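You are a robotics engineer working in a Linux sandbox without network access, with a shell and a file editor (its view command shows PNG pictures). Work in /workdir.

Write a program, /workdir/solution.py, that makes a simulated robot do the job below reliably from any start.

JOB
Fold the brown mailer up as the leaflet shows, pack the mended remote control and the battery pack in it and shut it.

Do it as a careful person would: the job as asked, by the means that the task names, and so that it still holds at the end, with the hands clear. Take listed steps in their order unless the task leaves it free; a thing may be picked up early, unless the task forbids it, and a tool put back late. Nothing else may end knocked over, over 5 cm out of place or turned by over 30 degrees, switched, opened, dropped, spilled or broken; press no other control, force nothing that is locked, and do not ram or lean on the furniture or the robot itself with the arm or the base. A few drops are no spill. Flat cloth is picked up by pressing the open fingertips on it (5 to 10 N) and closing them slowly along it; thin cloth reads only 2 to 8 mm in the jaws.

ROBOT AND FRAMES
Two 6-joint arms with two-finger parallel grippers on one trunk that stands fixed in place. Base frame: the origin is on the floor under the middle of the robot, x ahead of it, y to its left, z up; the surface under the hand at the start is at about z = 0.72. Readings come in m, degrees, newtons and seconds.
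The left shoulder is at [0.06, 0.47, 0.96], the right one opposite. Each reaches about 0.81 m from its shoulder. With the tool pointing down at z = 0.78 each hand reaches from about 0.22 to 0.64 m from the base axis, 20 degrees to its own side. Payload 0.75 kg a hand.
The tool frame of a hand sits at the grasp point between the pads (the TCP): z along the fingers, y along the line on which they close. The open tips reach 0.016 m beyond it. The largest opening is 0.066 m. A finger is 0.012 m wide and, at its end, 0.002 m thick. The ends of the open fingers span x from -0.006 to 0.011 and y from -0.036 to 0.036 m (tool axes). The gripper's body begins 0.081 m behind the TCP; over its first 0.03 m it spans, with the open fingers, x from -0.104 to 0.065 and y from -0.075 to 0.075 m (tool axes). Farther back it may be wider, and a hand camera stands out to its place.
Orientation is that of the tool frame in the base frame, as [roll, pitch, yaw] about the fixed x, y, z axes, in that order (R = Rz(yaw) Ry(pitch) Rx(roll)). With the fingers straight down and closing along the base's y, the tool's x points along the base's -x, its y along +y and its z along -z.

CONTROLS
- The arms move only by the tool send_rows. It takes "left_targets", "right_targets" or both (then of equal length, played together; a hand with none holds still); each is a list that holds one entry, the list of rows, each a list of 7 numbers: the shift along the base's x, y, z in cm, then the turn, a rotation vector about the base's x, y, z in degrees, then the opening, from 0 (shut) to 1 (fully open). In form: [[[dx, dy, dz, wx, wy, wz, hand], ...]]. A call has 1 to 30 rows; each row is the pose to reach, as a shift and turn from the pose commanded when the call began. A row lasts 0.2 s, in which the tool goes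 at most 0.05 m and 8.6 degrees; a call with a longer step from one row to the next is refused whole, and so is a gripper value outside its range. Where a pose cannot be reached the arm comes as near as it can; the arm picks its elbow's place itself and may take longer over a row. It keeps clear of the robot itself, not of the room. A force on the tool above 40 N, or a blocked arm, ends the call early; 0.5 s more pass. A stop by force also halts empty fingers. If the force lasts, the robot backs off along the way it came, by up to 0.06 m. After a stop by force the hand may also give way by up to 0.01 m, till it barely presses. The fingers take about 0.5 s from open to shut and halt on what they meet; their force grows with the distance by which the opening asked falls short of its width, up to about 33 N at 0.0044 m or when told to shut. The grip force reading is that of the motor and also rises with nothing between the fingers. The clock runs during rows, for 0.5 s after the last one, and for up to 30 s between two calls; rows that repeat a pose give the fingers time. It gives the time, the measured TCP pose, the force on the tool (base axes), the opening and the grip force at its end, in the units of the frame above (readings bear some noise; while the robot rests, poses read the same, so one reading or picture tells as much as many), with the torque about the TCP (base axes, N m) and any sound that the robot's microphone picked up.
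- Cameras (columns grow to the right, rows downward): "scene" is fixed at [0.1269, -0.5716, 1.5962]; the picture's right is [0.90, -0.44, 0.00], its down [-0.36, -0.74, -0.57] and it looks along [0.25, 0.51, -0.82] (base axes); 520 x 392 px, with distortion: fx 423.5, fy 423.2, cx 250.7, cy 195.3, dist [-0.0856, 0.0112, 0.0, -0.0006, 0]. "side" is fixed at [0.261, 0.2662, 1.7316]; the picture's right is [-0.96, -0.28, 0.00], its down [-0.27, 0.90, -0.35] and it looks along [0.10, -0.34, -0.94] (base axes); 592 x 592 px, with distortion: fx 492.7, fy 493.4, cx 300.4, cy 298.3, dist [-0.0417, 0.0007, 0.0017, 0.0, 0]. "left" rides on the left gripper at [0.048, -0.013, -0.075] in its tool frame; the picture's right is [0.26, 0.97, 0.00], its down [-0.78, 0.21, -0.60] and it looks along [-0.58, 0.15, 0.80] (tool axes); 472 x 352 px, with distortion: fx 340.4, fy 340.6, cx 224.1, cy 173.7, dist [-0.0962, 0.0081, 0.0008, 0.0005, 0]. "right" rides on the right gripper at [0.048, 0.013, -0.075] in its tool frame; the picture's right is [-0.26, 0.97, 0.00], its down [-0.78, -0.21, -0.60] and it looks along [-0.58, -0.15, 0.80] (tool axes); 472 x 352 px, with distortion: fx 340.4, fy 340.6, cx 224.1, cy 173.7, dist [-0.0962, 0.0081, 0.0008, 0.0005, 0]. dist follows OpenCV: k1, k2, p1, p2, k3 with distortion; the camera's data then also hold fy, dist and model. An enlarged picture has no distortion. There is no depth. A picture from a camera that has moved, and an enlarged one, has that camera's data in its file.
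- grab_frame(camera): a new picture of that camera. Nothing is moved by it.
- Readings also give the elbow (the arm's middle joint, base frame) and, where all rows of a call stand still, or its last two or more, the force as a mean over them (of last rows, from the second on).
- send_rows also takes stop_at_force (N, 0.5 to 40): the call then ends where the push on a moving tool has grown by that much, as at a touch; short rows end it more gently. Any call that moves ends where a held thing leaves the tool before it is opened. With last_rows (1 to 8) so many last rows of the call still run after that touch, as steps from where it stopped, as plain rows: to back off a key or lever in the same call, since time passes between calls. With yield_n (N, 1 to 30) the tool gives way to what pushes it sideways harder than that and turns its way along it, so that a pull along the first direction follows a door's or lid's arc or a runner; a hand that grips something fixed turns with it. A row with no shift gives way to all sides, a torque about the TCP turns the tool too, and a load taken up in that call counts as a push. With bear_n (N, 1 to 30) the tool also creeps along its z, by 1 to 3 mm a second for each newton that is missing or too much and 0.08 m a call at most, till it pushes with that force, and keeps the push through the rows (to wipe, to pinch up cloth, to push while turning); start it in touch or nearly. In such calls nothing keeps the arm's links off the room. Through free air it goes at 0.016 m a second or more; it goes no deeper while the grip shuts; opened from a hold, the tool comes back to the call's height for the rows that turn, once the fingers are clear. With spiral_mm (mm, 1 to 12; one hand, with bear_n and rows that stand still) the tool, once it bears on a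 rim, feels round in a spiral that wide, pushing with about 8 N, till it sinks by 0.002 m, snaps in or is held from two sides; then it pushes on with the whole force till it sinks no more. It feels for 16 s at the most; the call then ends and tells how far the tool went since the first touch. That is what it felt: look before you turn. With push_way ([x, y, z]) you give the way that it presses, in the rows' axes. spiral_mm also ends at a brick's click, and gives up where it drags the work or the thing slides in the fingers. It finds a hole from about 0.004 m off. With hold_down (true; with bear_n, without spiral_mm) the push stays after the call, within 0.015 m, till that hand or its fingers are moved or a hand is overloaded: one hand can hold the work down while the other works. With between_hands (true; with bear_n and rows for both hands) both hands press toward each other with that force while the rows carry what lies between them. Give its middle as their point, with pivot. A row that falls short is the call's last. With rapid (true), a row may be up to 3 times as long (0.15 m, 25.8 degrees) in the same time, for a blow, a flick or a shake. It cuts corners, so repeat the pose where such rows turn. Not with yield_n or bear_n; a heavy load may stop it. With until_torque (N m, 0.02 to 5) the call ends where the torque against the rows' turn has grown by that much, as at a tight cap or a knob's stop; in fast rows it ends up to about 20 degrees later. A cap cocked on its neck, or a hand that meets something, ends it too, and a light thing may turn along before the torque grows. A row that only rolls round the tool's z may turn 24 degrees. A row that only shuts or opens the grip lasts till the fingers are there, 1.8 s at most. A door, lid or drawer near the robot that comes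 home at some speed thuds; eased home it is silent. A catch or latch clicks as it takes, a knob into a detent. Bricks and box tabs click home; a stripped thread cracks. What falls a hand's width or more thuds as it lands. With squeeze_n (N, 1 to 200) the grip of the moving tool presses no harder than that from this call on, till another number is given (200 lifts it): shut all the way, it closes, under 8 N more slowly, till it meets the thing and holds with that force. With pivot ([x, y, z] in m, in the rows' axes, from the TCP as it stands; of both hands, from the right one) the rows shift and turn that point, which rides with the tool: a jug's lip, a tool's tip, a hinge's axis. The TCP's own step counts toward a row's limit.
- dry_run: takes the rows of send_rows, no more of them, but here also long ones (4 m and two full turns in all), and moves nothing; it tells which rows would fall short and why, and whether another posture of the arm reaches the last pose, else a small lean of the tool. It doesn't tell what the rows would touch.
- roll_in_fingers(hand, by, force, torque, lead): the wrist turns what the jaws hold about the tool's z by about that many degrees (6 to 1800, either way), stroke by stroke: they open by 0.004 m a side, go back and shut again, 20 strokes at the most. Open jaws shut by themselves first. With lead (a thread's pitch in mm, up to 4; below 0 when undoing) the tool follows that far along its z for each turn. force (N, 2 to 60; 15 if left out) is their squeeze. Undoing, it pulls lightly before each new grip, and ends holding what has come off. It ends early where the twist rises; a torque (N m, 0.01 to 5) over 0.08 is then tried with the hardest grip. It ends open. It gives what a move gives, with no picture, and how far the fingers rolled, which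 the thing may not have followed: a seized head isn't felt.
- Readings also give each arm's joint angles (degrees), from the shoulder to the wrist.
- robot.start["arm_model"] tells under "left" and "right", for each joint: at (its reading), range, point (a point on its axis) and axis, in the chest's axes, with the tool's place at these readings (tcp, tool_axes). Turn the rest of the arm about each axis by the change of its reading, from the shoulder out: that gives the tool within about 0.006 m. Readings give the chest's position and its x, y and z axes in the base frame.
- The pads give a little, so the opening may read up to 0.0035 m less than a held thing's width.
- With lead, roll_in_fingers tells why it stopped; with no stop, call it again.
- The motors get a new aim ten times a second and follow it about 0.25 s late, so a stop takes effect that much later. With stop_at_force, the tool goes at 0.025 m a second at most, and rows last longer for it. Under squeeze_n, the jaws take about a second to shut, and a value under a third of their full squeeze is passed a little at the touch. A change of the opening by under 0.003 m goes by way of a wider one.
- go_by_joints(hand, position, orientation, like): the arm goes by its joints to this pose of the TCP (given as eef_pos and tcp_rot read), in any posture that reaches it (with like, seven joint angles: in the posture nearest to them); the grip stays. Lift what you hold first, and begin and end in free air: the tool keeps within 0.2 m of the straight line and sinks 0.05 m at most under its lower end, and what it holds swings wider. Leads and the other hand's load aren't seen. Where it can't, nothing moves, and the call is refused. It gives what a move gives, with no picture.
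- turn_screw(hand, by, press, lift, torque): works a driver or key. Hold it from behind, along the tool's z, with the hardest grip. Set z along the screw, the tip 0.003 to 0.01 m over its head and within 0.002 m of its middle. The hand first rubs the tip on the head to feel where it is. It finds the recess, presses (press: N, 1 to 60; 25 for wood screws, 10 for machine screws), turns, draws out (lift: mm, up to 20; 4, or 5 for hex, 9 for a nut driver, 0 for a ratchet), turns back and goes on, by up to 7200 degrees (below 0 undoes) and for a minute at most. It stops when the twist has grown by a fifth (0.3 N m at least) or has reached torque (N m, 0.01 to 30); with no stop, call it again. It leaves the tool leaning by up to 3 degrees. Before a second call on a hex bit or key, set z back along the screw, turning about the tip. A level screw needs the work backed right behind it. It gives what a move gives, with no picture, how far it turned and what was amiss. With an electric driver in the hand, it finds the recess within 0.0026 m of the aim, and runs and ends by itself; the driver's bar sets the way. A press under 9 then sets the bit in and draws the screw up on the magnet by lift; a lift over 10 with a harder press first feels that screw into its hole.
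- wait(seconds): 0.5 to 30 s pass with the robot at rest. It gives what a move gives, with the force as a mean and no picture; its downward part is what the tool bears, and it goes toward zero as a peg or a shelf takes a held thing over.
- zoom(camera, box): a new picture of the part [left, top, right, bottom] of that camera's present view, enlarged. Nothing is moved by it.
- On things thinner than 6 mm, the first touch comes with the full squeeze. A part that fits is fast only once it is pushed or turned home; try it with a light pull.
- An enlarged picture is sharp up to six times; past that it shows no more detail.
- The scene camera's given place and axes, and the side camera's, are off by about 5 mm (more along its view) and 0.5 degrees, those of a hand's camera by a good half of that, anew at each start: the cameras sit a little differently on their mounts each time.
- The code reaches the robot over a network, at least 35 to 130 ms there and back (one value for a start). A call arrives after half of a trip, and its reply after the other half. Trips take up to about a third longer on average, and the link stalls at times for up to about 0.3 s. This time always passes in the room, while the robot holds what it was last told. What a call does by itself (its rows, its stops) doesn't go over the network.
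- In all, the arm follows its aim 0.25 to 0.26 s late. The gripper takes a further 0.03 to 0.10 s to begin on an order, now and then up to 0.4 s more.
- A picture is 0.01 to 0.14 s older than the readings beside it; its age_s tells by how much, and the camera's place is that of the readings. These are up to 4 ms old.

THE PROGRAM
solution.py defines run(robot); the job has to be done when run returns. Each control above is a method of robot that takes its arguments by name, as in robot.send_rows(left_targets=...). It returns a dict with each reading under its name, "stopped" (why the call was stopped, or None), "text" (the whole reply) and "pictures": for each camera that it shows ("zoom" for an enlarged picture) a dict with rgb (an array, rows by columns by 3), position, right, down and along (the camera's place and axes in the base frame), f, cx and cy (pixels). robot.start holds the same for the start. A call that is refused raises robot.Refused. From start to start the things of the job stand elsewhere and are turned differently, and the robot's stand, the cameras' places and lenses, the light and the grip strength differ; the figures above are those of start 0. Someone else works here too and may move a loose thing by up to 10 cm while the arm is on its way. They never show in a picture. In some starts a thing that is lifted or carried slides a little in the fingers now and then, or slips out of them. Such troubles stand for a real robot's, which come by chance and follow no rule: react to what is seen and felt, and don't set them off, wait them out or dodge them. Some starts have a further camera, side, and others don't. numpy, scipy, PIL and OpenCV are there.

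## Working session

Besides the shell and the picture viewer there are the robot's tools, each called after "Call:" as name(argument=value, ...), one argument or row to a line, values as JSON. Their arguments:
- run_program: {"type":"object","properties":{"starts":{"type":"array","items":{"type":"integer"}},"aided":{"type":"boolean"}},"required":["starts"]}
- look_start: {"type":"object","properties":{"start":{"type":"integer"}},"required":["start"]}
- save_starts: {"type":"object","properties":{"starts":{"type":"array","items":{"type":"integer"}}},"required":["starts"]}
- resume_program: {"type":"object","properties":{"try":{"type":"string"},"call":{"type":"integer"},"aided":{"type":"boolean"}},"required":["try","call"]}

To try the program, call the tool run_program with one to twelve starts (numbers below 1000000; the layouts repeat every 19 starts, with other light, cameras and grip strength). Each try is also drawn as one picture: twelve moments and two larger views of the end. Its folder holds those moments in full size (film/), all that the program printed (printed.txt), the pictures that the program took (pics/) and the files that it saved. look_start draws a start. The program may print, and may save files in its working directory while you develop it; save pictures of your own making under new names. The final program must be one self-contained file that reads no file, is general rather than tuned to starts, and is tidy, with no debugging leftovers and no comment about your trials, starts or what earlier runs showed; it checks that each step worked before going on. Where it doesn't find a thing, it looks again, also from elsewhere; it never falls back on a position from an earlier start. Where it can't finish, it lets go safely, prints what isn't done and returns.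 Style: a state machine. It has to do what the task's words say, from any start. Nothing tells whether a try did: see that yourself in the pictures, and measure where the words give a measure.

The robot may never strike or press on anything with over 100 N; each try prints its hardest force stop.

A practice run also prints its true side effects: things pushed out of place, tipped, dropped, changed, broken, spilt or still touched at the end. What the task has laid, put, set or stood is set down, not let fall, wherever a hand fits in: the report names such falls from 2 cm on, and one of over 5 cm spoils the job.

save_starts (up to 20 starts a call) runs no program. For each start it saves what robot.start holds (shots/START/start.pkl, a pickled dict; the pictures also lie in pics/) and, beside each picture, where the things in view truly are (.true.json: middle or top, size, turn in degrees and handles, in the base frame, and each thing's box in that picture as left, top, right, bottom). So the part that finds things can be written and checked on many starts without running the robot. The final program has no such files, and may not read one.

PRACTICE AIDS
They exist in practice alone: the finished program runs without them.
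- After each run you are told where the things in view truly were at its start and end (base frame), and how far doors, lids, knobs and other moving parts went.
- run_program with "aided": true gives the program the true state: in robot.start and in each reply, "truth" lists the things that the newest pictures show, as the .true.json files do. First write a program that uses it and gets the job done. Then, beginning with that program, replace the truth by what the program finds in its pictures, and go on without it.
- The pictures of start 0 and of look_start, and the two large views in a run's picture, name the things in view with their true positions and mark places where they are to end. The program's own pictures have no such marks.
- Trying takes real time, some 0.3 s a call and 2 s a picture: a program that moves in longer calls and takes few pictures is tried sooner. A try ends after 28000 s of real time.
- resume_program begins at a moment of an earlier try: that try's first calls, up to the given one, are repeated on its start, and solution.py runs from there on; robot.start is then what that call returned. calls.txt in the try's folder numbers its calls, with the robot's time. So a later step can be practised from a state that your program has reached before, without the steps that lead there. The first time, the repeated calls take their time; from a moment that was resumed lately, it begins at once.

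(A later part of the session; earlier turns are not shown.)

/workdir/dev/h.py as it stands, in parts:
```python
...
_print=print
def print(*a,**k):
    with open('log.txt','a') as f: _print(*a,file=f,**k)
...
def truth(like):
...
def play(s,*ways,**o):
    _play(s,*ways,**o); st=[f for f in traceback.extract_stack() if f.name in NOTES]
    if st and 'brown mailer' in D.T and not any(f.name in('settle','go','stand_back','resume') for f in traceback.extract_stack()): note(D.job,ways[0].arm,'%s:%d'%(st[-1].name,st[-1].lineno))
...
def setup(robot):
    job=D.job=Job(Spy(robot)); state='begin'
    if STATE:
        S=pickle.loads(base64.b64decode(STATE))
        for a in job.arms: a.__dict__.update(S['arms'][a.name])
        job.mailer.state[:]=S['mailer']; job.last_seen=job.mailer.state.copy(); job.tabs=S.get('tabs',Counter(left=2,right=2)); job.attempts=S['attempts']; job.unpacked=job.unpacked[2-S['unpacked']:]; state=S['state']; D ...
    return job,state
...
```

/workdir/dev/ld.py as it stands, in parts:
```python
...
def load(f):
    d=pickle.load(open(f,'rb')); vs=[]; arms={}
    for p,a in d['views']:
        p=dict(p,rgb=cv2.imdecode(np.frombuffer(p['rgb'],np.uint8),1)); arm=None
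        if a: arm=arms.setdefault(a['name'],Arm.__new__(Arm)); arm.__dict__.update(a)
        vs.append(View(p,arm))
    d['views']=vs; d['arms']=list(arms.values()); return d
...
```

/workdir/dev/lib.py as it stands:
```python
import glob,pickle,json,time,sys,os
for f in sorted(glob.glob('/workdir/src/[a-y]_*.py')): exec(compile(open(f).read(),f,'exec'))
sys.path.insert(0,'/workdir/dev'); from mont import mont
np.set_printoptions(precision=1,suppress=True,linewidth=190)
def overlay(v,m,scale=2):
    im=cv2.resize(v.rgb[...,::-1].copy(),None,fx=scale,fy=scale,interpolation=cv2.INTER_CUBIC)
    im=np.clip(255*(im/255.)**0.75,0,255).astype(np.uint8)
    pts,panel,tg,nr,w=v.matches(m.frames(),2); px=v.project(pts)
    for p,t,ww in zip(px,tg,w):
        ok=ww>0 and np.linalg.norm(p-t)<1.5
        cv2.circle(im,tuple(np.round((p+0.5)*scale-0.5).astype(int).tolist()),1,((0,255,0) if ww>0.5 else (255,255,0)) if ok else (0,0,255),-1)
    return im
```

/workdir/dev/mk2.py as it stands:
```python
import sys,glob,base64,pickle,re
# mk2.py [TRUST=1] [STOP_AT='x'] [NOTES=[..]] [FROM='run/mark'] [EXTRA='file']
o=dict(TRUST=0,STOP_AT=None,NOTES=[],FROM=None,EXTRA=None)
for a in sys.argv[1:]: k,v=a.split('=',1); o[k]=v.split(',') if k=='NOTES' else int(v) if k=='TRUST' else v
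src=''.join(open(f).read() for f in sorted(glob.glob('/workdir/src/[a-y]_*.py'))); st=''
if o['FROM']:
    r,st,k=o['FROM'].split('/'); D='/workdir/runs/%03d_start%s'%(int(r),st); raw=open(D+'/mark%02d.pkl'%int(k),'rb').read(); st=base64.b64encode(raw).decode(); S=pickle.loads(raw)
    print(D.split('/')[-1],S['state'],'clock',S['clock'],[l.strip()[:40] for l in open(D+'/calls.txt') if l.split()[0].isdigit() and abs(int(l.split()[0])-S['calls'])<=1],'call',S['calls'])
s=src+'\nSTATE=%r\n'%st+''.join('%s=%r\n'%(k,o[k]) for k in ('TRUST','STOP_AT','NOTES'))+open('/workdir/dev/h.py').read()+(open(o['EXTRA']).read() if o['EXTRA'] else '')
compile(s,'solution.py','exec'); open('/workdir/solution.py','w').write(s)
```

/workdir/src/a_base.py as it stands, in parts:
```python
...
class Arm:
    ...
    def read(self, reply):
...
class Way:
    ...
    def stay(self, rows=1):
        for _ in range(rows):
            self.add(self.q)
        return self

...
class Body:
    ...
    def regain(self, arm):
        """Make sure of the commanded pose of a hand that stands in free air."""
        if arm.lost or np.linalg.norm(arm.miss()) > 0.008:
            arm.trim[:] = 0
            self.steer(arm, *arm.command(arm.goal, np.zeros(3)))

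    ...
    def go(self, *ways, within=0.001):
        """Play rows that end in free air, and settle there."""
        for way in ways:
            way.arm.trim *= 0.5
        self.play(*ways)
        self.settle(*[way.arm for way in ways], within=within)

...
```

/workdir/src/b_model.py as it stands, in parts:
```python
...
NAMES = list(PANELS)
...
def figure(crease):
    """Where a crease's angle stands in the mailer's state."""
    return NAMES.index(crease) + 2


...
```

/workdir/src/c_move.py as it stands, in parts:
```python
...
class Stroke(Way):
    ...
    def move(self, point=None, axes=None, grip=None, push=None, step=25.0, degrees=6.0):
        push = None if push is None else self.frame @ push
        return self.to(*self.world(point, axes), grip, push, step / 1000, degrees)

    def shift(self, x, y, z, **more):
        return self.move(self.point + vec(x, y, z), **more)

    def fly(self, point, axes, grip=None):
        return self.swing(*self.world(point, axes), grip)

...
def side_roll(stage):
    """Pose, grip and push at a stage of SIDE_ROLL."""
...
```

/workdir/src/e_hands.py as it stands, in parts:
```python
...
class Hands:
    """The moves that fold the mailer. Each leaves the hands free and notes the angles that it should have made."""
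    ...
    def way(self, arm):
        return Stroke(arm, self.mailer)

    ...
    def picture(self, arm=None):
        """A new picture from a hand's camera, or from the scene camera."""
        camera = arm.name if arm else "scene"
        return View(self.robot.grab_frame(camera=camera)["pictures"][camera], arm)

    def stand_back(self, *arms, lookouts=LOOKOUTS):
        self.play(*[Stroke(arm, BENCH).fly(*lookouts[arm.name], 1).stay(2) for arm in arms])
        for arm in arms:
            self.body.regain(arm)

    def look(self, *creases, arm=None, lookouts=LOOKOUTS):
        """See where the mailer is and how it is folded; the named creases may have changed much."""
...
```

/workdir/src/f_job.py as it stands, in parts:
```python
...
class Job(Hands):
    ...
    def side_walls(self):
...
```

```bash
cd /workdir; cat > /tmp/x1.py <<'E'
def run(robot):
    job,state=setup(robot)
    try:
        job.look(*NAMES[1:4]); job.side_walls()
    except Exception: print(traceback.format_exc())
    _print(open('log.txt').read())
E
python3 dev/mk2.py FROM=80/8/18 NOTES=raise_side,roll_side,clamp EXTRA=/tmp/x1.py
```

```text
080_start8 side_walls clock 519.6 ['193 519.8 s grab_frame', '194 519.9 s grab_frame', '195 527.6 s send_rows'] call 194
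```

Call:
resume_program(
  try="080_start8",
  call=194,
  aided=true,
)

```text
start 8: the program ran to its end; ended at 617 s after 28 calls; force stops 0; side effects: none; picture: runs/081_start8/film.png
truly, at the start (base frame, m): brown mailer middle [0.284, 0.066, 0.721], turned -104.0 degrees; mended remote control middle [0.264, -0.309, 0.728], turned -106.0 degrees; brown mailer inside top [0.288, 0.065, 0.723], turned -104.0 degrees; battery pack middle [0.446, -0.315, 0.728], turned -75.0 degrees; brown mailer back wall middle [0.371, 0.044, 0.721], turned to -0.0 degrees (shut 90.0, open 0.0); brown mailer left back ear middle [0.399, 0.161, 0.721], turned to 0.0 degrees (shut 90.0, open 0.0); brown mailer left outer wall middle [0.315, 0.191, 0.721], turned to -0.0 degrees (shut 90.0, open 0.0); brown mailer lid middle [0.456, 0.022, 0.721], turned to -0.0 degrees (shut 90.0, open 0.0); brown mailer right back ear middle [0.34, -0.073, 0.721], turned to 0.0 degrees (shut 90.0, open 0.0); brown mailer left lid wing middle [0.484, 0.128, 0.721], turned to 0.0 degrees (shut 90.0, open 0.0); brown mailer front wall middle [0.197, 0.087, 0.721], turned to 0.0 degrees (shut 90.0, open 0.0); brown mailer left wall top middle [0.324, 0.223, 0.721], turned to 0.0 degrees (shut 90.0, open 0.0); brown mailer right outer wall middle [0.252, -0.06, 0.721], turned to -0.0 degrees (shut 90.0, open 0.0); brown mailer right lid wing middle [0.43, -0.084, 0.721], turned to 0.0 degrees (shut 90.0, open 0.0); brown mailer left front ear middle [0.228, 0.205, 0.721], turned to -0.0 degrees (shut 90.0, open 0.0); brown mailer right inner wall middle [0.236, -0.125, 0.721], turned to 0.0 degrees (shut 90.0, open 0.0)
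truly, at the end (base frame, m): brown mailer middle [0.393, -0.011, 0.722], turned -86.0 degrees; mended remote control middle [0.264, -0.309, 0.728], turned -106.0 degrees; brown mailer inside top [0.397, -0.011, 0.723], turned -86.0 degrees; battery pack middle [0.468, -0.318, 0.728], turned -105.0 degrees; brown mailer left lid wing middle [0.475, 0.104, 0.837], turned to 1.2 degrees (shut 90.0, open 0.0); brown mailer left inner wall middle [0.38, 0.184, 0.726], turned to -0.9 degrees (shut 90.0, open 0.0); brown mailer right lid wing middle [0.49, -0.115, 0.837], turned to 0.9 degrees (shut 90.0, open 0.0); brown mailer right inner wall middle [0.406, -0.198, 0.746], turned to -0.3 degrees (shut 90.0, open 0.0); brown mailer tuck flap middle [0.503, -0.004, 0.918], turned to 1.1 degrees (shut 90.0, open 0.0); brown mailer left wall top middle [0.382, 0.151, 0.722], turned to 7.2 degrees (shut 90.0, open 0.0); brown mailer right front ear middle [0.313, -0.138, 0.722], turned to 0.5 degrees (shut 90.0, open 0.0); brown mailer left back ear middle [0.454, 0.114, 0.749], turned to -5.3 degrees (shut 90.0, open 0.0); brown mailer left outer wall middle [0.385, 0.117, 0.722], turned to 0.1 degrees (shut 90.0, open 0.0); brown mailer left front ear middle [0.297, 0.104, 0.722], turned to 1.0 degrees (shut 90.0, open 0.0); brown mailer right wall top middle [0.404, -0.173, 0.724], turned to 42.2 degrees (shut 90.0, open 0.0); brown mailer right outer wall middle [0.402, -0.14, 0.722], turned to 0.0 degrees (shut 90.0, open 0.0)
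truly, parts that move: brown mailer back wall turns from 90 (shut) to 0 (open) degrees: -0 at the start, -0 to 144.7 on the way, 74.7 at the end; brown mailer left back ear turns from 90 (shut) to 0 (open) degrees: 0 at the start, -19.3 to 2.9 on the way, -5.3 at the end; brown mailer left outer wall turns from 90 (shut) to 0 (open) degrees: -0 at the start, -1.8 to 0.5 on the way, 0.1 at the end; brown mailer lid turns from 90 (shut) to 0 (open) degrees: -0 at the start, -0 to 12.5 on the way, 0.9 at the end; brown mailer right back ear turns from 90 (shut) to 0 (open) degrees: 0 at the start, -7.5 to 0.1 on the way, -7.3 at the end; brown mailer left lid wing turns from 90 (shut) to 0 (open) degrees: 0 at the start, 0 to 1.5 on the way, 1.2 at the end; brown mailer front wall turns from 90 (shut) to 0 (open) degrees: 0 at the start, 0 to 1.8 on the way, -0 at the end; brown mailer left wall top turns from 90 (shut) to 0 (open) degrees: 0 at the start, 0 to 14.3 on the way, 7.2 at the end
look01 521s [401.3 -82.4 -83.4] front=0 back=75 lid=1 Rfe=0 Rt=18 Lt=6 | err [-0.   0.5 -0.1] flap=-4 Rfe=85 Rbe=96 Rt=-6 Ri=7 Lw=-4 q0.51 NOT OK
look02 521s [401.3 -82.4 -83.4]  | err [-0.2  0.2 -0.1] Rw=-5 Rt=-9 Ri=10 Lw=-7 q0.81 
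-- m1 side_walls (call 198)
look03 577s [389.2  -9.8 -88.2] Lfe=1 Lbe=-5 | err [ 0.1  0.2 -0.1] Rw=-4 Rt=-9 Ri=9 Lw=-5 q0.98 
     clamp:1187 l miss [-1.7 -1.8  1.5] F [-3.8  3.  12.1] op 0.0 box [ 4.  -4.1  0.5] Rt=19 Lw=1
     raise_side:1391 r miss [ 0.9 -4.3 -7.4] F [ 1.2 -2.   1.5] op 0.0 box [4.8 0.2 2.3] Rw=1 Rt=42 Ri=-0
     raise_side:1393 r miss [ 1.8  0.  -4.6] F [-1.5  3.  -2.6] op 0.0 box [4.9 0.2 2.3] Rw=1 Rt=42 Ri=-0
look04 605s [394.1  -9.4 -85.9] Ro=-0 Rt=42 | err [ 0.2 -0.2 -0.1] Rt=-7 q0.85 
look05 616s [394.5  -9.3 -86.1] Ro=0 Rt=42 Ri=-0 | err [ 0.1  0.2 -0. ] Rt=-9 Ri=9 q0.98
```

```bash
cd /workdir; ls runs/07[0-7]_start0/ | grep -v "^$" | tr '\n' ' ' | cut -c1-1500; for r in 070 071 072 073 074 075 076 077; do echo $r $(head -1 runs/${r}_start0/calls.txt | cut -c1-150) $(tail -1 runs/${r}_start0/calls.txt); done
```

```text
runs/070_start0/: calls.txt film film.png mark_h.pkl mark_j.pkl pics printed.txt solution.py v01_.pkl v01_.png v02_.pkl v02_.png v03_.pkl v03_.png v04_.pkl v04_.png v05_.pkl v05_.png runs/071_start0/: calls.txt film film.png mark_j.pkl pics printed.txt solution.py v01_.pkl v01_.png v02_.pkl v02_.png v03_.pkl v03_.png runs/072_start0/: calls.txt film film.png mark_i.pkl mark_j.pkl pics printed.txt solution.py v01_.pkl v01_.png v02_.pkl v02_.png v03_.pkl v03_.png runs/073_start0/: calls.txt film film.png mark_k.pkl mark_l.pkl pics printed.txt solution.py v01_.pkl v01_.png v02_.pkl v02_.png v03_.pkl v03_.png v04_.pkl v04_.png v05_.pkl v05_.png v06_.pkl v06_.png v07_.pkl v07_.png v08_.pkl v08_.png v09_.pkl v09_.png v10_.pkl v10_.png v11_.pkl v11_.png v12_.pkl v12_.png v13_.pkl v13_.png runs/074_start0/: calls.txt film film.png pics printed.txt solution.py runs/075_start0/: calls.txt film film.png look02.pkl pics printed.txt solution.py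 survey01.pkl runs/076_start0/: calls.txt film film.png pics printed.txt solution.py runs/077_start0/: calls.txt film film.png log.txt look02.pkl look03.pkl look04.pkl look05.pkl look06.pkl look07.pkl look08.pkl look09.pkl look10.pkl look11.pkl look12.pkl look13.pkl look14.pkl mark01.pkl mark02.pkl mark03.pkl mark04.pkl mark05.pkl mark06.pkl mark07.pkl mark08.pkl mark09.pkl mark10.pkl mark11.pkl mark12.pkl mark13.pkl mark14.pkl mark15.pkl mark16.pkl pics printed.txt solution.py survey01.pkl 
070 1 1.7 s go_by_joints 180 437.1 s wait
071 1 1.7 s go_by_joints 183 439.5 s wait
072 1 1.7 s go_by_joints 211 493.7 s wait
073 1 1.7 s go_by_joints 312 707.0 s zoom
074 1 2.9 s send_rows 4 4.8 s grab_frame
075 1 2.9 s send_rows 40 48.0 s send_rows
076 1 2.9 s send_rows 12 20.7 s send_rows
077 1 2.9 s send_rows 171 373.2 s grab_frame
```

```bash
cd /workdir; cat >> dev/h.py <<'E'
def adopt(robot,state,**angles):
    job,_=setup(robot); job.attempts=Counter(); job.tabs=Counter()
    for a in job.arms:
        a.read(robot.start); a.goal=a.q.copy(); a.push=np.zeros(3); a.trim=np.zeros(6); a.lost=True; a.grip=min(1,a.opening/0.066)
    for a in job.arms: job.body.regain(a)
    job.stand_back(*job.arms); [job.picture(a) for a in (None,*job.arms)]
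    job.mailer.state[:]=truth(job.mailer.state)[0]; job.last_seen=job.mailer.state.copy(); job.look(); return job
def fin(f):
    def run(robot):
        try: f(robot)
        except SystemExit: pass
        except Exception: print(traceback.format_exc())
        _print(open('log.txt').read())
    return run
E
python3 - <<'E'
import pickle,glob
for f in sorted(glob.glob('/workdir/runs/078_start0/mark*.pkl'))[12:24]:
    S=pickle.load(open(f,'rb')); print(f[-10:],S['state'],S['calls'],S['clock'])
E
cat > /tmp/x1.py <<'E'
def roll_side(self, arm):
        point, axes, *_ = side_roll(0)
        self.go(self.way(arm).fly(point + 40 * X, axes, 1))
        for first,last in ((0, 5),(5,7),(7,8),(8,9)):
            stroke = self.way(arm)
            for stage in np.linspace(first, last, 4*(last-first)+1):
                stroke.move(*side_roll(stage), step=14)
            self.play(stroke)
        self.play(self.way(arm).shift(-4, 0, 2, grip=0.33, push=0 * Z).stay().shift(-4, 0, 55, grip=0.5).shift(50, 0, 30),
                  squeeze_n=200)
Hands.roll_side=roll_side
@fin
def run(robot):
    job=adopt(robot,'side walls'); job.side_walls()
E
python3 dev/mk2.py FROM=78/0/15 NOTES=raise_side,roll_side,clamp EXTRA=/tmp/x1.py
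```

```text
mark13.pkl ears 134 279.5
mark14.pkl ears 149 329.0
mark15.pkl walls_upright 149 329.0
mark16.pkl walls_upright 161 362.6
mark17.pkl side_walls 161 362.6
mark18.pkl side_walls 185 414.2
mark19.pkl side_walls 214 470.4
mark20.pkl pack 214 470.4
mark21.pkl pack 224 488.2
mark22.pkl pack 243 524.3
mark23.pkl pack 257 554.5
mark24.pkl lid_flaps 257 554.5
078_start0 walls_upright clock 329.0 ['148 329.1 s grab_frame', '149 329.2 s grab_frame', '150 332.1 s send_rows'] call 149
```

Call:
resume_program(
  try="070_start0",
  call=152,
  aided=true,
)

```text
start 0: the program ran to its end; ended at 445 s after 31 calls; force stops 0; side effects: none; picture: runs/082_start0/film.png
truly, at the start (base frame, m): brown mailer middle [0.339, 0.045, 0.721], turned -97.0 degrees; mended remote control middle [0.27, -0.321, 0.728], turned -86.0 degrees; brown mailer inside top [0.343, 0.044, 0.723], turned -97.0 degrees; battery pack middle [0.475, -0.362, 0.728], turned -88.0 degrees; brown mailer back wall middle [0.428, 0.034, 0.721], turned to -0.0 degrees (shut 90.0, open 0.0); brown mailer front wall middle [0.25, 0.055, 0.721], turned to 0.0 degrees (shut 90.0, open 0.0); brown mailer left outer wall middle [0.354, 0.173, 0.721], turned to -0.0 degrees (shut 90.0, open 0.0); brown mailer right outer wall middle [0.324, -0.083, 0.721], turned to -0.0 degrees (shut 90.0, open 0.0); brown mailer left back ear middle [0.441, 0.155, 0.721], turned to 0.0 degrees (shut 90.0, open 0.0); brown mailer right back ear middle [0.412, -0.086, 0.721], turned to 0.0 degrees (shut 90.0, open 0.0); brown mailer left front ear middle [0.265, 0.175, 0.721], turned to -0.0 degrees (shut 90.0, open 0.0); brown mailer left wall top middle [0.358, 0.206, 0.721], turned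 to 0.0 degrees (shut 90.0, open 0.0); brown mailer right front ear middle [0.237, -0.065, 0.721], turned to -0.0 degrees (shut 90.0, open 0.0); brown mailer lid middle [0.515, 0.024, 0.721], turned to -0.0 degrees (shut 90.0, open 0.0); brown mailer right wall top middle [0.32, -0.117, 0.721], turned to 0.0 degrees (shut 90.0, open 0.0); brown mailer right inner wall middle [0.316, -0.15, 0.721], turned to 0.0 degrees (shut 90.0, open 0.0)
truly, at the end (base frame, m): brown mailer middle [0.367, 0.0, 0.721], turned -88.0 degrees; mended remote control middle [0.27, -0.321, 0.728], turned -86.0 degrees; brown mailer inside top [0.371, 0.0, 0.723], turned -88.0 degrees; battery pack middle [0.475, -0.362, 0.728], turned -88.0 degrees; brown mailer left lid wing middle [0.434, 0.112, 0.84], turned to 1.4 degrees (shut 90.0, open 0.0); brown mailer tuck flap middle [0.446, 0.003, 0.923], turned to 1.1 degrees (shut 90.0, open 0.0); brown mailer right lid wing middle [0.442, -0.107, 0.84], turned to -1.0 degrees (shut 90.0, open 0.0); brown mailer right inner wall middle [0.37, -0.107, 0.789], turned to 45.2 degrees (shut 90.0, open 0.0); brown mailer right wall top middle [0.371, -0.135, 0.773], turned to 56.6 degrees (shut 90.0, open 0.0); brown mailer left inner wall middle [0.36, 0.194, 0.731], turned to -0.8 degrees (shut 90.0, open 0.0); brown mailer left front ear middle [0.328, 0.094, 0.753], turned to 87.7 degrees (shut 90.0, open 0.0); brown mailer right front ear middle [0.335, -0.098, 0.753], turned to 87.4 degrees (shut 90.0, open 0.0); brown mailer left back ear middle [0.399, 0.098, 0.753], turned to 85.1 degrees (shut 90.0, open 0.0); brown mailer left wall top middle [0.361, 0.162, 0.723], turned to 15.4 degrees (shut 90.0, open 0.0); brown mailer lid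 middle [0.438, 0.002, 0.839], turned to 0.6 degrees (shut 90.0, open 0.0); brown mailer right outer wall middle [0.371, -0.117, 0.746], turned to 51.8 degrees (shut 90.0, open 0.0)
truly, parts that move: brown mailer back wall turns from 90 (shut) to 0 (open) degrees: -0 at the start, -0 to 145.9 on the way, 83.6 at the end; brown mailer front wall turns from 90 (shut) to 0 (open) degrees: 0 at the start, 0 to 143.3 on the way, 89 at the end; brown mailer left outer wall turns from 90 (shut) to 0 (open) degrees: -0 at the start, -0.3 to 0.6 on the way, 0.2 at the end; brown mailer right outer wall turns from 90 (shut) to 0 (open) degrees: -0 at the start, -0.3 to 90.4 on the way, 51.8 at the end; brown mailer left back ear turns from 90 (shut) to 0 (open) degrees: 0 at the start, -22.5 to 144.1 on the way, 85.1 at the end; brown mailer right back ear turns from 90 (shut) to 0 (open) degrees: 0 at the start, -9.2 to 146.3 on the way, 86.5 at the end; brown mailer left front ear turns from 90 (shut) to 0 (open) degrees: -0 at the start, -19.2 to 149.4 on the way, 87.7 at the end; brown mailer left wall top turns from 90 (shut) to 0 (open) degrees: 0 at the start, 0 to 43.7 on the way, 15.4 at the end
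look01 390s [366.5  -0.2 -88.7] front=85 back=86 | err [-0.  -0.6  0.2]  q0.96 
-- m1 side_walls (call 158)
     clamp:1187 l miss [-2.1  0.5  0.3] F [-2.8  0.9  7.1] op 2.4 box [-0.6 -0.9 -0.7] 
     raise_side:1391 r miss [ 0.4 -0.5 -1. ] F [ 3.  -1.8  4.2] op 0.2 box [2. 4. 1.] front=90 Ro=90 Rt=81 Ri=9
     raise_side:1393 r miss [-0.2  0.1  0.5] F [-2.4  2.8 -1.5] op 0.2 box [2.  3.8 1. ] front=90 Ro=50 Rt=45
look02 415s [368.6   2.8 -87.6] front=89 Ro=50 | err [-0.3  1.4  0. ] Lw=-5 q0.88 
     roll_side:1890 r miss [ 2.3 -0.3 -0.5] F [ 4.  -1.7  4.2] op 60.8 box [ 0.1 -1.6 -0.5] Ro=90 Rt=91 Ri=10
     roll_side:1890 r miss [ 0.3 -1.1 -1.2] F [ 3.9 -0.9  3.4] op 44.7 box [ 0.2 -1.6 -0.5] Ro=90 Rt=99 Ri=36
     roll_side:1890 r miss [3.  1.  0.3] F [ 9.2 -3.6  6.2] op 28.3 box [ 0.1 -1.5 -0.4] Ro=90 Rt=99 Ri=59
     roll_side:1890 r miss [0.3 0.9 4.7] F [ 1.6 -0.1  4.5] op 19.2 box [ 0.4 -1.2 -0.1] Ro=90 Rt=78 Ri=90
     roll_side:1891 r miss [ 1.1 -0.2 -0.6] F [-1.8  3.2 -2.1] op 32.9 box [ 0.2 -1.6 -0.4] Rt=57 Ri=45
look03 445s [368.5   2.4 -88.2] front=85 Ro=52 Rt=57 Ri=45 | err [-0.2 -0.5  0.4] Rt=16 Ri=-15 Lw=-5 q0.95
```

```bash
cd /workdir; ls runs/080_start8/pics | wc -l; ls runs/080_start8/pics | tail -30 | tr '\n' ' '; ls runs/080_start8/film runs/080_start6/film; sed -n 211,220p runs/080_start8/calls.txt; grep -n "" runs/080_start6/calls.txt | sed -n 228,243p; echo; sed -n 236,258p runs/080_start7/calls.txt
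```

```text
128
216_left.json 216_left.png 217_right.json 217_right.png 231_left.json 231_left.png 232_right.json 232_right.png 245_right.json 245_right.png 258_left.json 258_left.png 259_right.json 259_right.png 274_left.json 274_left.png 275_right.json 275_right.png 292_left.json 292_left.png 293_right.json 293_right.png 304_left.json 304_left.png 305_right.json 305_right.png 319_left.json 319_left.png 320_right.json 320_right.png runs/080_start6/film:
00_0s.png
01_26s.png
02_57s.png
03_86s.png
04_120s.png
05_157s.png
06_209s.png
07_283s.png
08_360s.png
09_491s.png
10_612s.png
11_770s.png

runs/080_start8/film:
00_0s.png
01_23s.png
02_51s.png
03_88s.png
04_115s.png
05_150s.png
06_196s.png
07_261s.png
08_345s.png
09_468s.png
10_601s.png
11_750s.png
211 567.6 s send_rows
212 572.5 s send_rows
213 574.0 s send_rows
214 575.6 s send_rows
215 577.9 s send_rows
216 580.5 s send_rows
217 583.5 s send_rows
218 583.6 s grab_frame
219 583.8 s grab_frame
220 600.5 s send_rows
228:228 600.1 s send_rows
229:229 602.4 s send_rows
230:230 602.5 s grab_frame
231:231 611.0 s send_rows
232:232 611.8 s send_rows
233:233 617.1 s send_rows
234:234 622.0 s send_rows
235:235 623.4 s send_rows
236:236 625.0 s send_rows
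237:237 627.3 s send_rows
238:238 629.9 s send_rows
239:239 632.4 s send_rows
240:240 632.5 s grab_frame
241:241 632.6 s grab_frame
242:242 647.1 s send_rows
243:243 648.0 s send_rows

236 555.1 s send_rows
237 555.9 s send_rows
238 562.1 s send_rows
239 568.1 s send_rows
240 573.5 s send_rows
241 575.3 s send_rows
242 580.5 s send_rows
243 580.6 s grab_frame
244 580.7 s grab_frame
245 588.4 s send_rows
246 589.2 s send_rows
247 590.0 s send_rows
248 590.7 s send_rows
249 592.4 s send_rows
250 595.4 s send_rows
251 596.1 s send_rows
252 596.9 s send_rows
253 597.8 s send_rows
254 603.6 s send_rows
255 608.1 s wait
256 609.9 s send_rows
257 612.5 s send_rows
258 612.5 s grab_frame
```

```bash
cd /workdir; cat > dev/tr.py <<'E'
import glob,pickle,sys,numpy as np
exec(open('/workdir/dev/lib.py').read())
names=eval(sys.argv[2])
for r in sorted(glob.glob('runs/'+sys.argv[1])):
    out=[]; last=None
    for f in sorted(glob.glob(r+'/look*.pkl')):
        d=pickle.load(open(f,'rb'))
        if 'truth' not in d: continue
        t=np.where(d['known'],d['truth'],np.nan); s='/'.join('%.0f'%t[figure(n)] for n in names)
        if s!=last and t[figure('front')]>60: out.append(f[-6:-4]+':'+s)
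        last=s
    print(r[5:],' '.join(out))
E
python3 dev/tr.py '0[78][08]_start*' "['front','back']"; grep -h "fold_back" runs/080_start{6,8,7}/log.txt | cut -c1-170
```

```text
070_start0 
078_start0 09:85/34 10:85/86 11:82/81 12:81/80 13:86/87 14:90/85 15:88/86 16:89/86 22:88/85 26:88/87 27:88/88 28:91/91
078_start1 15:85/34 16:84/83 17:84/80 18:82/78 19:80/78 20:85/82 22:89/82 23:89/85 24:88/84 25:88/86 28:87/nan 32:88/86 33:91/91 34:89/85
078_start2 10:86/33 11:85/86 12:83/79 13:82/81 14:87/86 15:90/84 16:89/86 18:88/86 21:87/85 25:88/91 27:91/91
078_start4 11:85/33 12:85/85 13:85/84 14:82/80 15:81/80 16:85/86 17:89/84 18:89/85 19:89/86 23:87/85 27:87/84 28:89/nan 29:90/91 30:89/91
080_start10 10:86/34 11:85/85 12:85/83 13:83/80 14:81/80 15:87/85 16:90/83 17:89/86
080_start15 14:83/33 15:83/83 16:83/81 17:82/84 18:82/81 19:80/79 20:80/77 21:83/84 23:89/82 24:89/85 25:88/84 27:89/84 28:88/85
080_start3 13:84/32 14:84/84 15:84/83 16:84/85 17:84/83 18:81/80 19:80/80 20:85/85 21:90/84 22:89/85 23:89/86 28:87/84
080_start5 14:84/34 15:84/84 16:84/82 17:84/84 18:84/83 19:81/79 20:68/80 21:85/84 22:89/84 23:88/85 24:89/85 25:89/86 29:88/85
080_start6 10:85/34 11:84/83 12:84/81 13:84/84 14:84/82 15:82/77 16:81/80 17:85/84 18:89/83 19:88/85 20:89/85 21:89/86 22:89/87
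080_start7 14:85/33 15:84/83 16:84/81 17:84/84 18:84/82 19:81/79 20:80/80 21:85/84 22:90/84 23:89/85 25:89/86 29:88/84 36:88/88 38:88/87 39:88/88 40:88/91
080_start8 10:86/33 11:85/83 12:85/81 13:85/85 14:85/84 15:82/79 16:81/81 17:86/85 18:89/84 19:86/83 21:86/85 22:86/83 23:86/82
080_start9 13:84/33 15:84/81 16:84/78 17:84/85 18:84/82 20:81/80 21:81/82 22:85/85 23:88/83 24:88/85 25:89/85 27:88/86 31:88/84
     fold_back:1289 l miss [ 0.6 -1.6 -0.6] F [ 0.2 -1.3 18.7] op 66.0 box [ 0.4  0.9 -0.1] 
     fold_back:1294 r miss [ 0.6 -2.8 -1.7] F [-0.6  1.9  2.6] op 28.3 box [-0.2  0.7 -0.3] back=135 lid=9
     fold_back:1295 l miss [ 0.1 -1.4 -0.2] F [-3.2  5.4 -3. ] op 0.2 box [-4.4 -0.3 -0.5] back=134 lid=7
     fold_back:1302 l miss [ 6.9 -2.3 -8.1] F [-6.   6.1  5.4] op 0.2 box [-12.8   0.9   1.9] back=140 lid=13 Lbe=-6
     fold_back:1305 l miss [0.5 0.8 0.9] F [-1.6  6.2 -2.5] op 0.2 box [-16.2   2.6   2.6] back=132 lid=5
     fold_back:1310 r miss [-0.1  0.3  0. ] F [-0.4  3.8 -3. ] op 53.1 box [-28.3  -1.7  -4.1] back=83
     fold_back:1289 l miss [-0.7 -1.4 -0.6] F [-0.2 -0.5 20.3] op 66.0 box [ 0.4 -0.4 -0.2] 
     fold_back:1294 r miss [-0.4 -0.5 -0.1] F [-0.4  0.7  1.4] op 28.1 box [ 0.3 -0.4 -0.2] back=135 lid=7
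     fold_back:1295 l miss [-1.1 -1.7 -0.9] F [-5.   5.5 -1.7] op 0.0 box [-3.7 -0.2  0.4] back=135 lid=7
     fold_back:1302 l miss [ 5.8 -1.3 -7. ] F [-2.4  3.4  6.5] op 0.0 box [-10.    0.7   1.9] back=140 lid=11 Lbe=-7
     fold_back:1305 l miss [ 1.6  1.6 -0.2] F [-0.8  5.2 -1.8] op 0.0 box [-13.6   2.4   2.6] back=132
     fold_back:1310 r miss [-0.   4.2  0.3] F [-2.5  3.2 -2. ] op 52.9 box [-27.3  -2.4  -5. ] 
     fold_back:1289 l miss [ 1.2 -1.  -0.6] F [-3.7  2.4 13.4] op 65.6 box [0.4 0.7 0. ] 
     fold_back:1294 r miss [ 0.4 -2.3 -2.3] F [-1.   2.1  2.1] op 28.3 box [-0.5  0.9 -0.3] back=135 lid=9
     fold_back:1295 l miss [0.4 0.7 2.4] F [-3.9  5.6 -2.7] op 0.0 box [-4.3  0.4  0. ] back=134 lid=8
     fold_back:1302 l miss [ 5.5 -1.9 -5.4] F [-3.9  2.9  5.9] op 0.0 box [-10.9   0.8   1.1] back=140 lid=13 Lbe=-6
     fold_back:1305 l miss [0.5 1.4 0.7] F [-2.4  6.8 -0.6] op 0.0 box [-14.7   2.4   2.8] back=132 lid=6
     fold_back:1310 r miss [ 0.4  1.  -2. ] F [-2.1  3.8 -2.6] op 52.9 box [-25.4  -1.4  -3.7] back=83
     fold_back:1289 l miss [ 0.4 -1.7 -0.8] F [-4.9  0.4 15.8] op 65.6 box [ 0.2  0.1 -0.2] 
     fold_back:1294 r miss [ 1.8 -3.4 -3.4] F [-0.3  1.9  2.6] op 28.1 box [-0.6  0.3 -0.4] back=136 lid=8
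     fold_back:1295 l miss [-1.6  0.6  1.1] F [-4.5  5.4 -3.4] op 0.0 box [-1.6 -0.2 -0.6] back=136 lid=8
     fold_back:1302 l miss [ 2.  -0.4 -2. ] F [-5.1  5.3  7.7] op 0.0 box [-4.6  0.9 -0.1] back=141 lid=12 Lbe=-8
     fold_back:1305 l miss [-0.1  1.3  0. ] F [-2.7  6.2 -0.4] op 0.0 box [-10.1   2.2   1.5] back=132 lid=6 Rbe=-6 Lbe=-6
     fold_back:1310 r miss [ 1.2  1.1 -3.7] F [-0.8  3.3 -3.3] op 52.9 box [-20.4  -1.   -5.2] Rbe=-6 Lbe=-6
     fold_back:1289 l miss [-0.3  1.3  0.1] F [-1.3 -2.7 20.3] op 66.3 box [ 0.5 -0.   0.1] 
     fold_back:1294 r miss [-3.3  0.5 -2.2] F [-0.2  1.8  1. ] op 28.0 box [-0.  -0.  -0.1] back=134 lid=9
     fold_back:1295 l miss [-1.1  0.3 -0.3] F [-3.4  5.2 -2.6] op 0.0 box [-2.2 -0.2 -0.4] back=133 lid=9
     fold_back:1302 l miss [ 6.1  1.6 -7.1] F [-3.7  3.8  6.3] op 0.0 box [-8.4  0.5  1.6] back=139 lid=13 Lbe=-6
     fold_back:1305 l miss [ 1.7  2.1 -1. ] F [-1.7  5.4 -1.1] op 0.0 box [-13.    1.1   2.7] back=132
     fold_back:1310 r miss [ 0.6  4.4 -0.1] F [-1.2  4.4 -2. ] op 53.3 box [-23.4  -2.8  -3.2] back=83
     fold_back:1289 l miss [ 0.  -1.8  0. ] F [ 0.2 -0.2 19.4] op 65.4 box [0.2 0.5 0.1] 
     fold_back:1294 r miss [ 0.6 -3.9 -3.2] F [-1.5  2.3  2.5] op 28.0 box [0.1 0.6 0.1] back=135 lid=9
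     fold_back:1295 l miss [-1.9  0.8  0.7] F [-4.   4.1 -2.5] op 0.2 box [-1.9 -0.3 -0.4] back=135 lid=8
     fold_back:1302 l miss [ 4.2  1.  -4.6] F [-4.2  6.4  5.8] op 0.2 box [-5.5  0.5  0.3] back=140 lid=13 Lbe=-7
     fold_back:1305 l miss [ 0.9  2.4 -0.8] F [-2.5  5.7 -0.7] op 0.2 box [-11.5   1.7   2. ] back=131 Rt=18
     fold_back:1310 r miss [ 1.1 -0.4 -1.9] F [-0.9  2.9 -2.4] op 52.9 box [-22.4  -2.   -5.8] Rt=18
```

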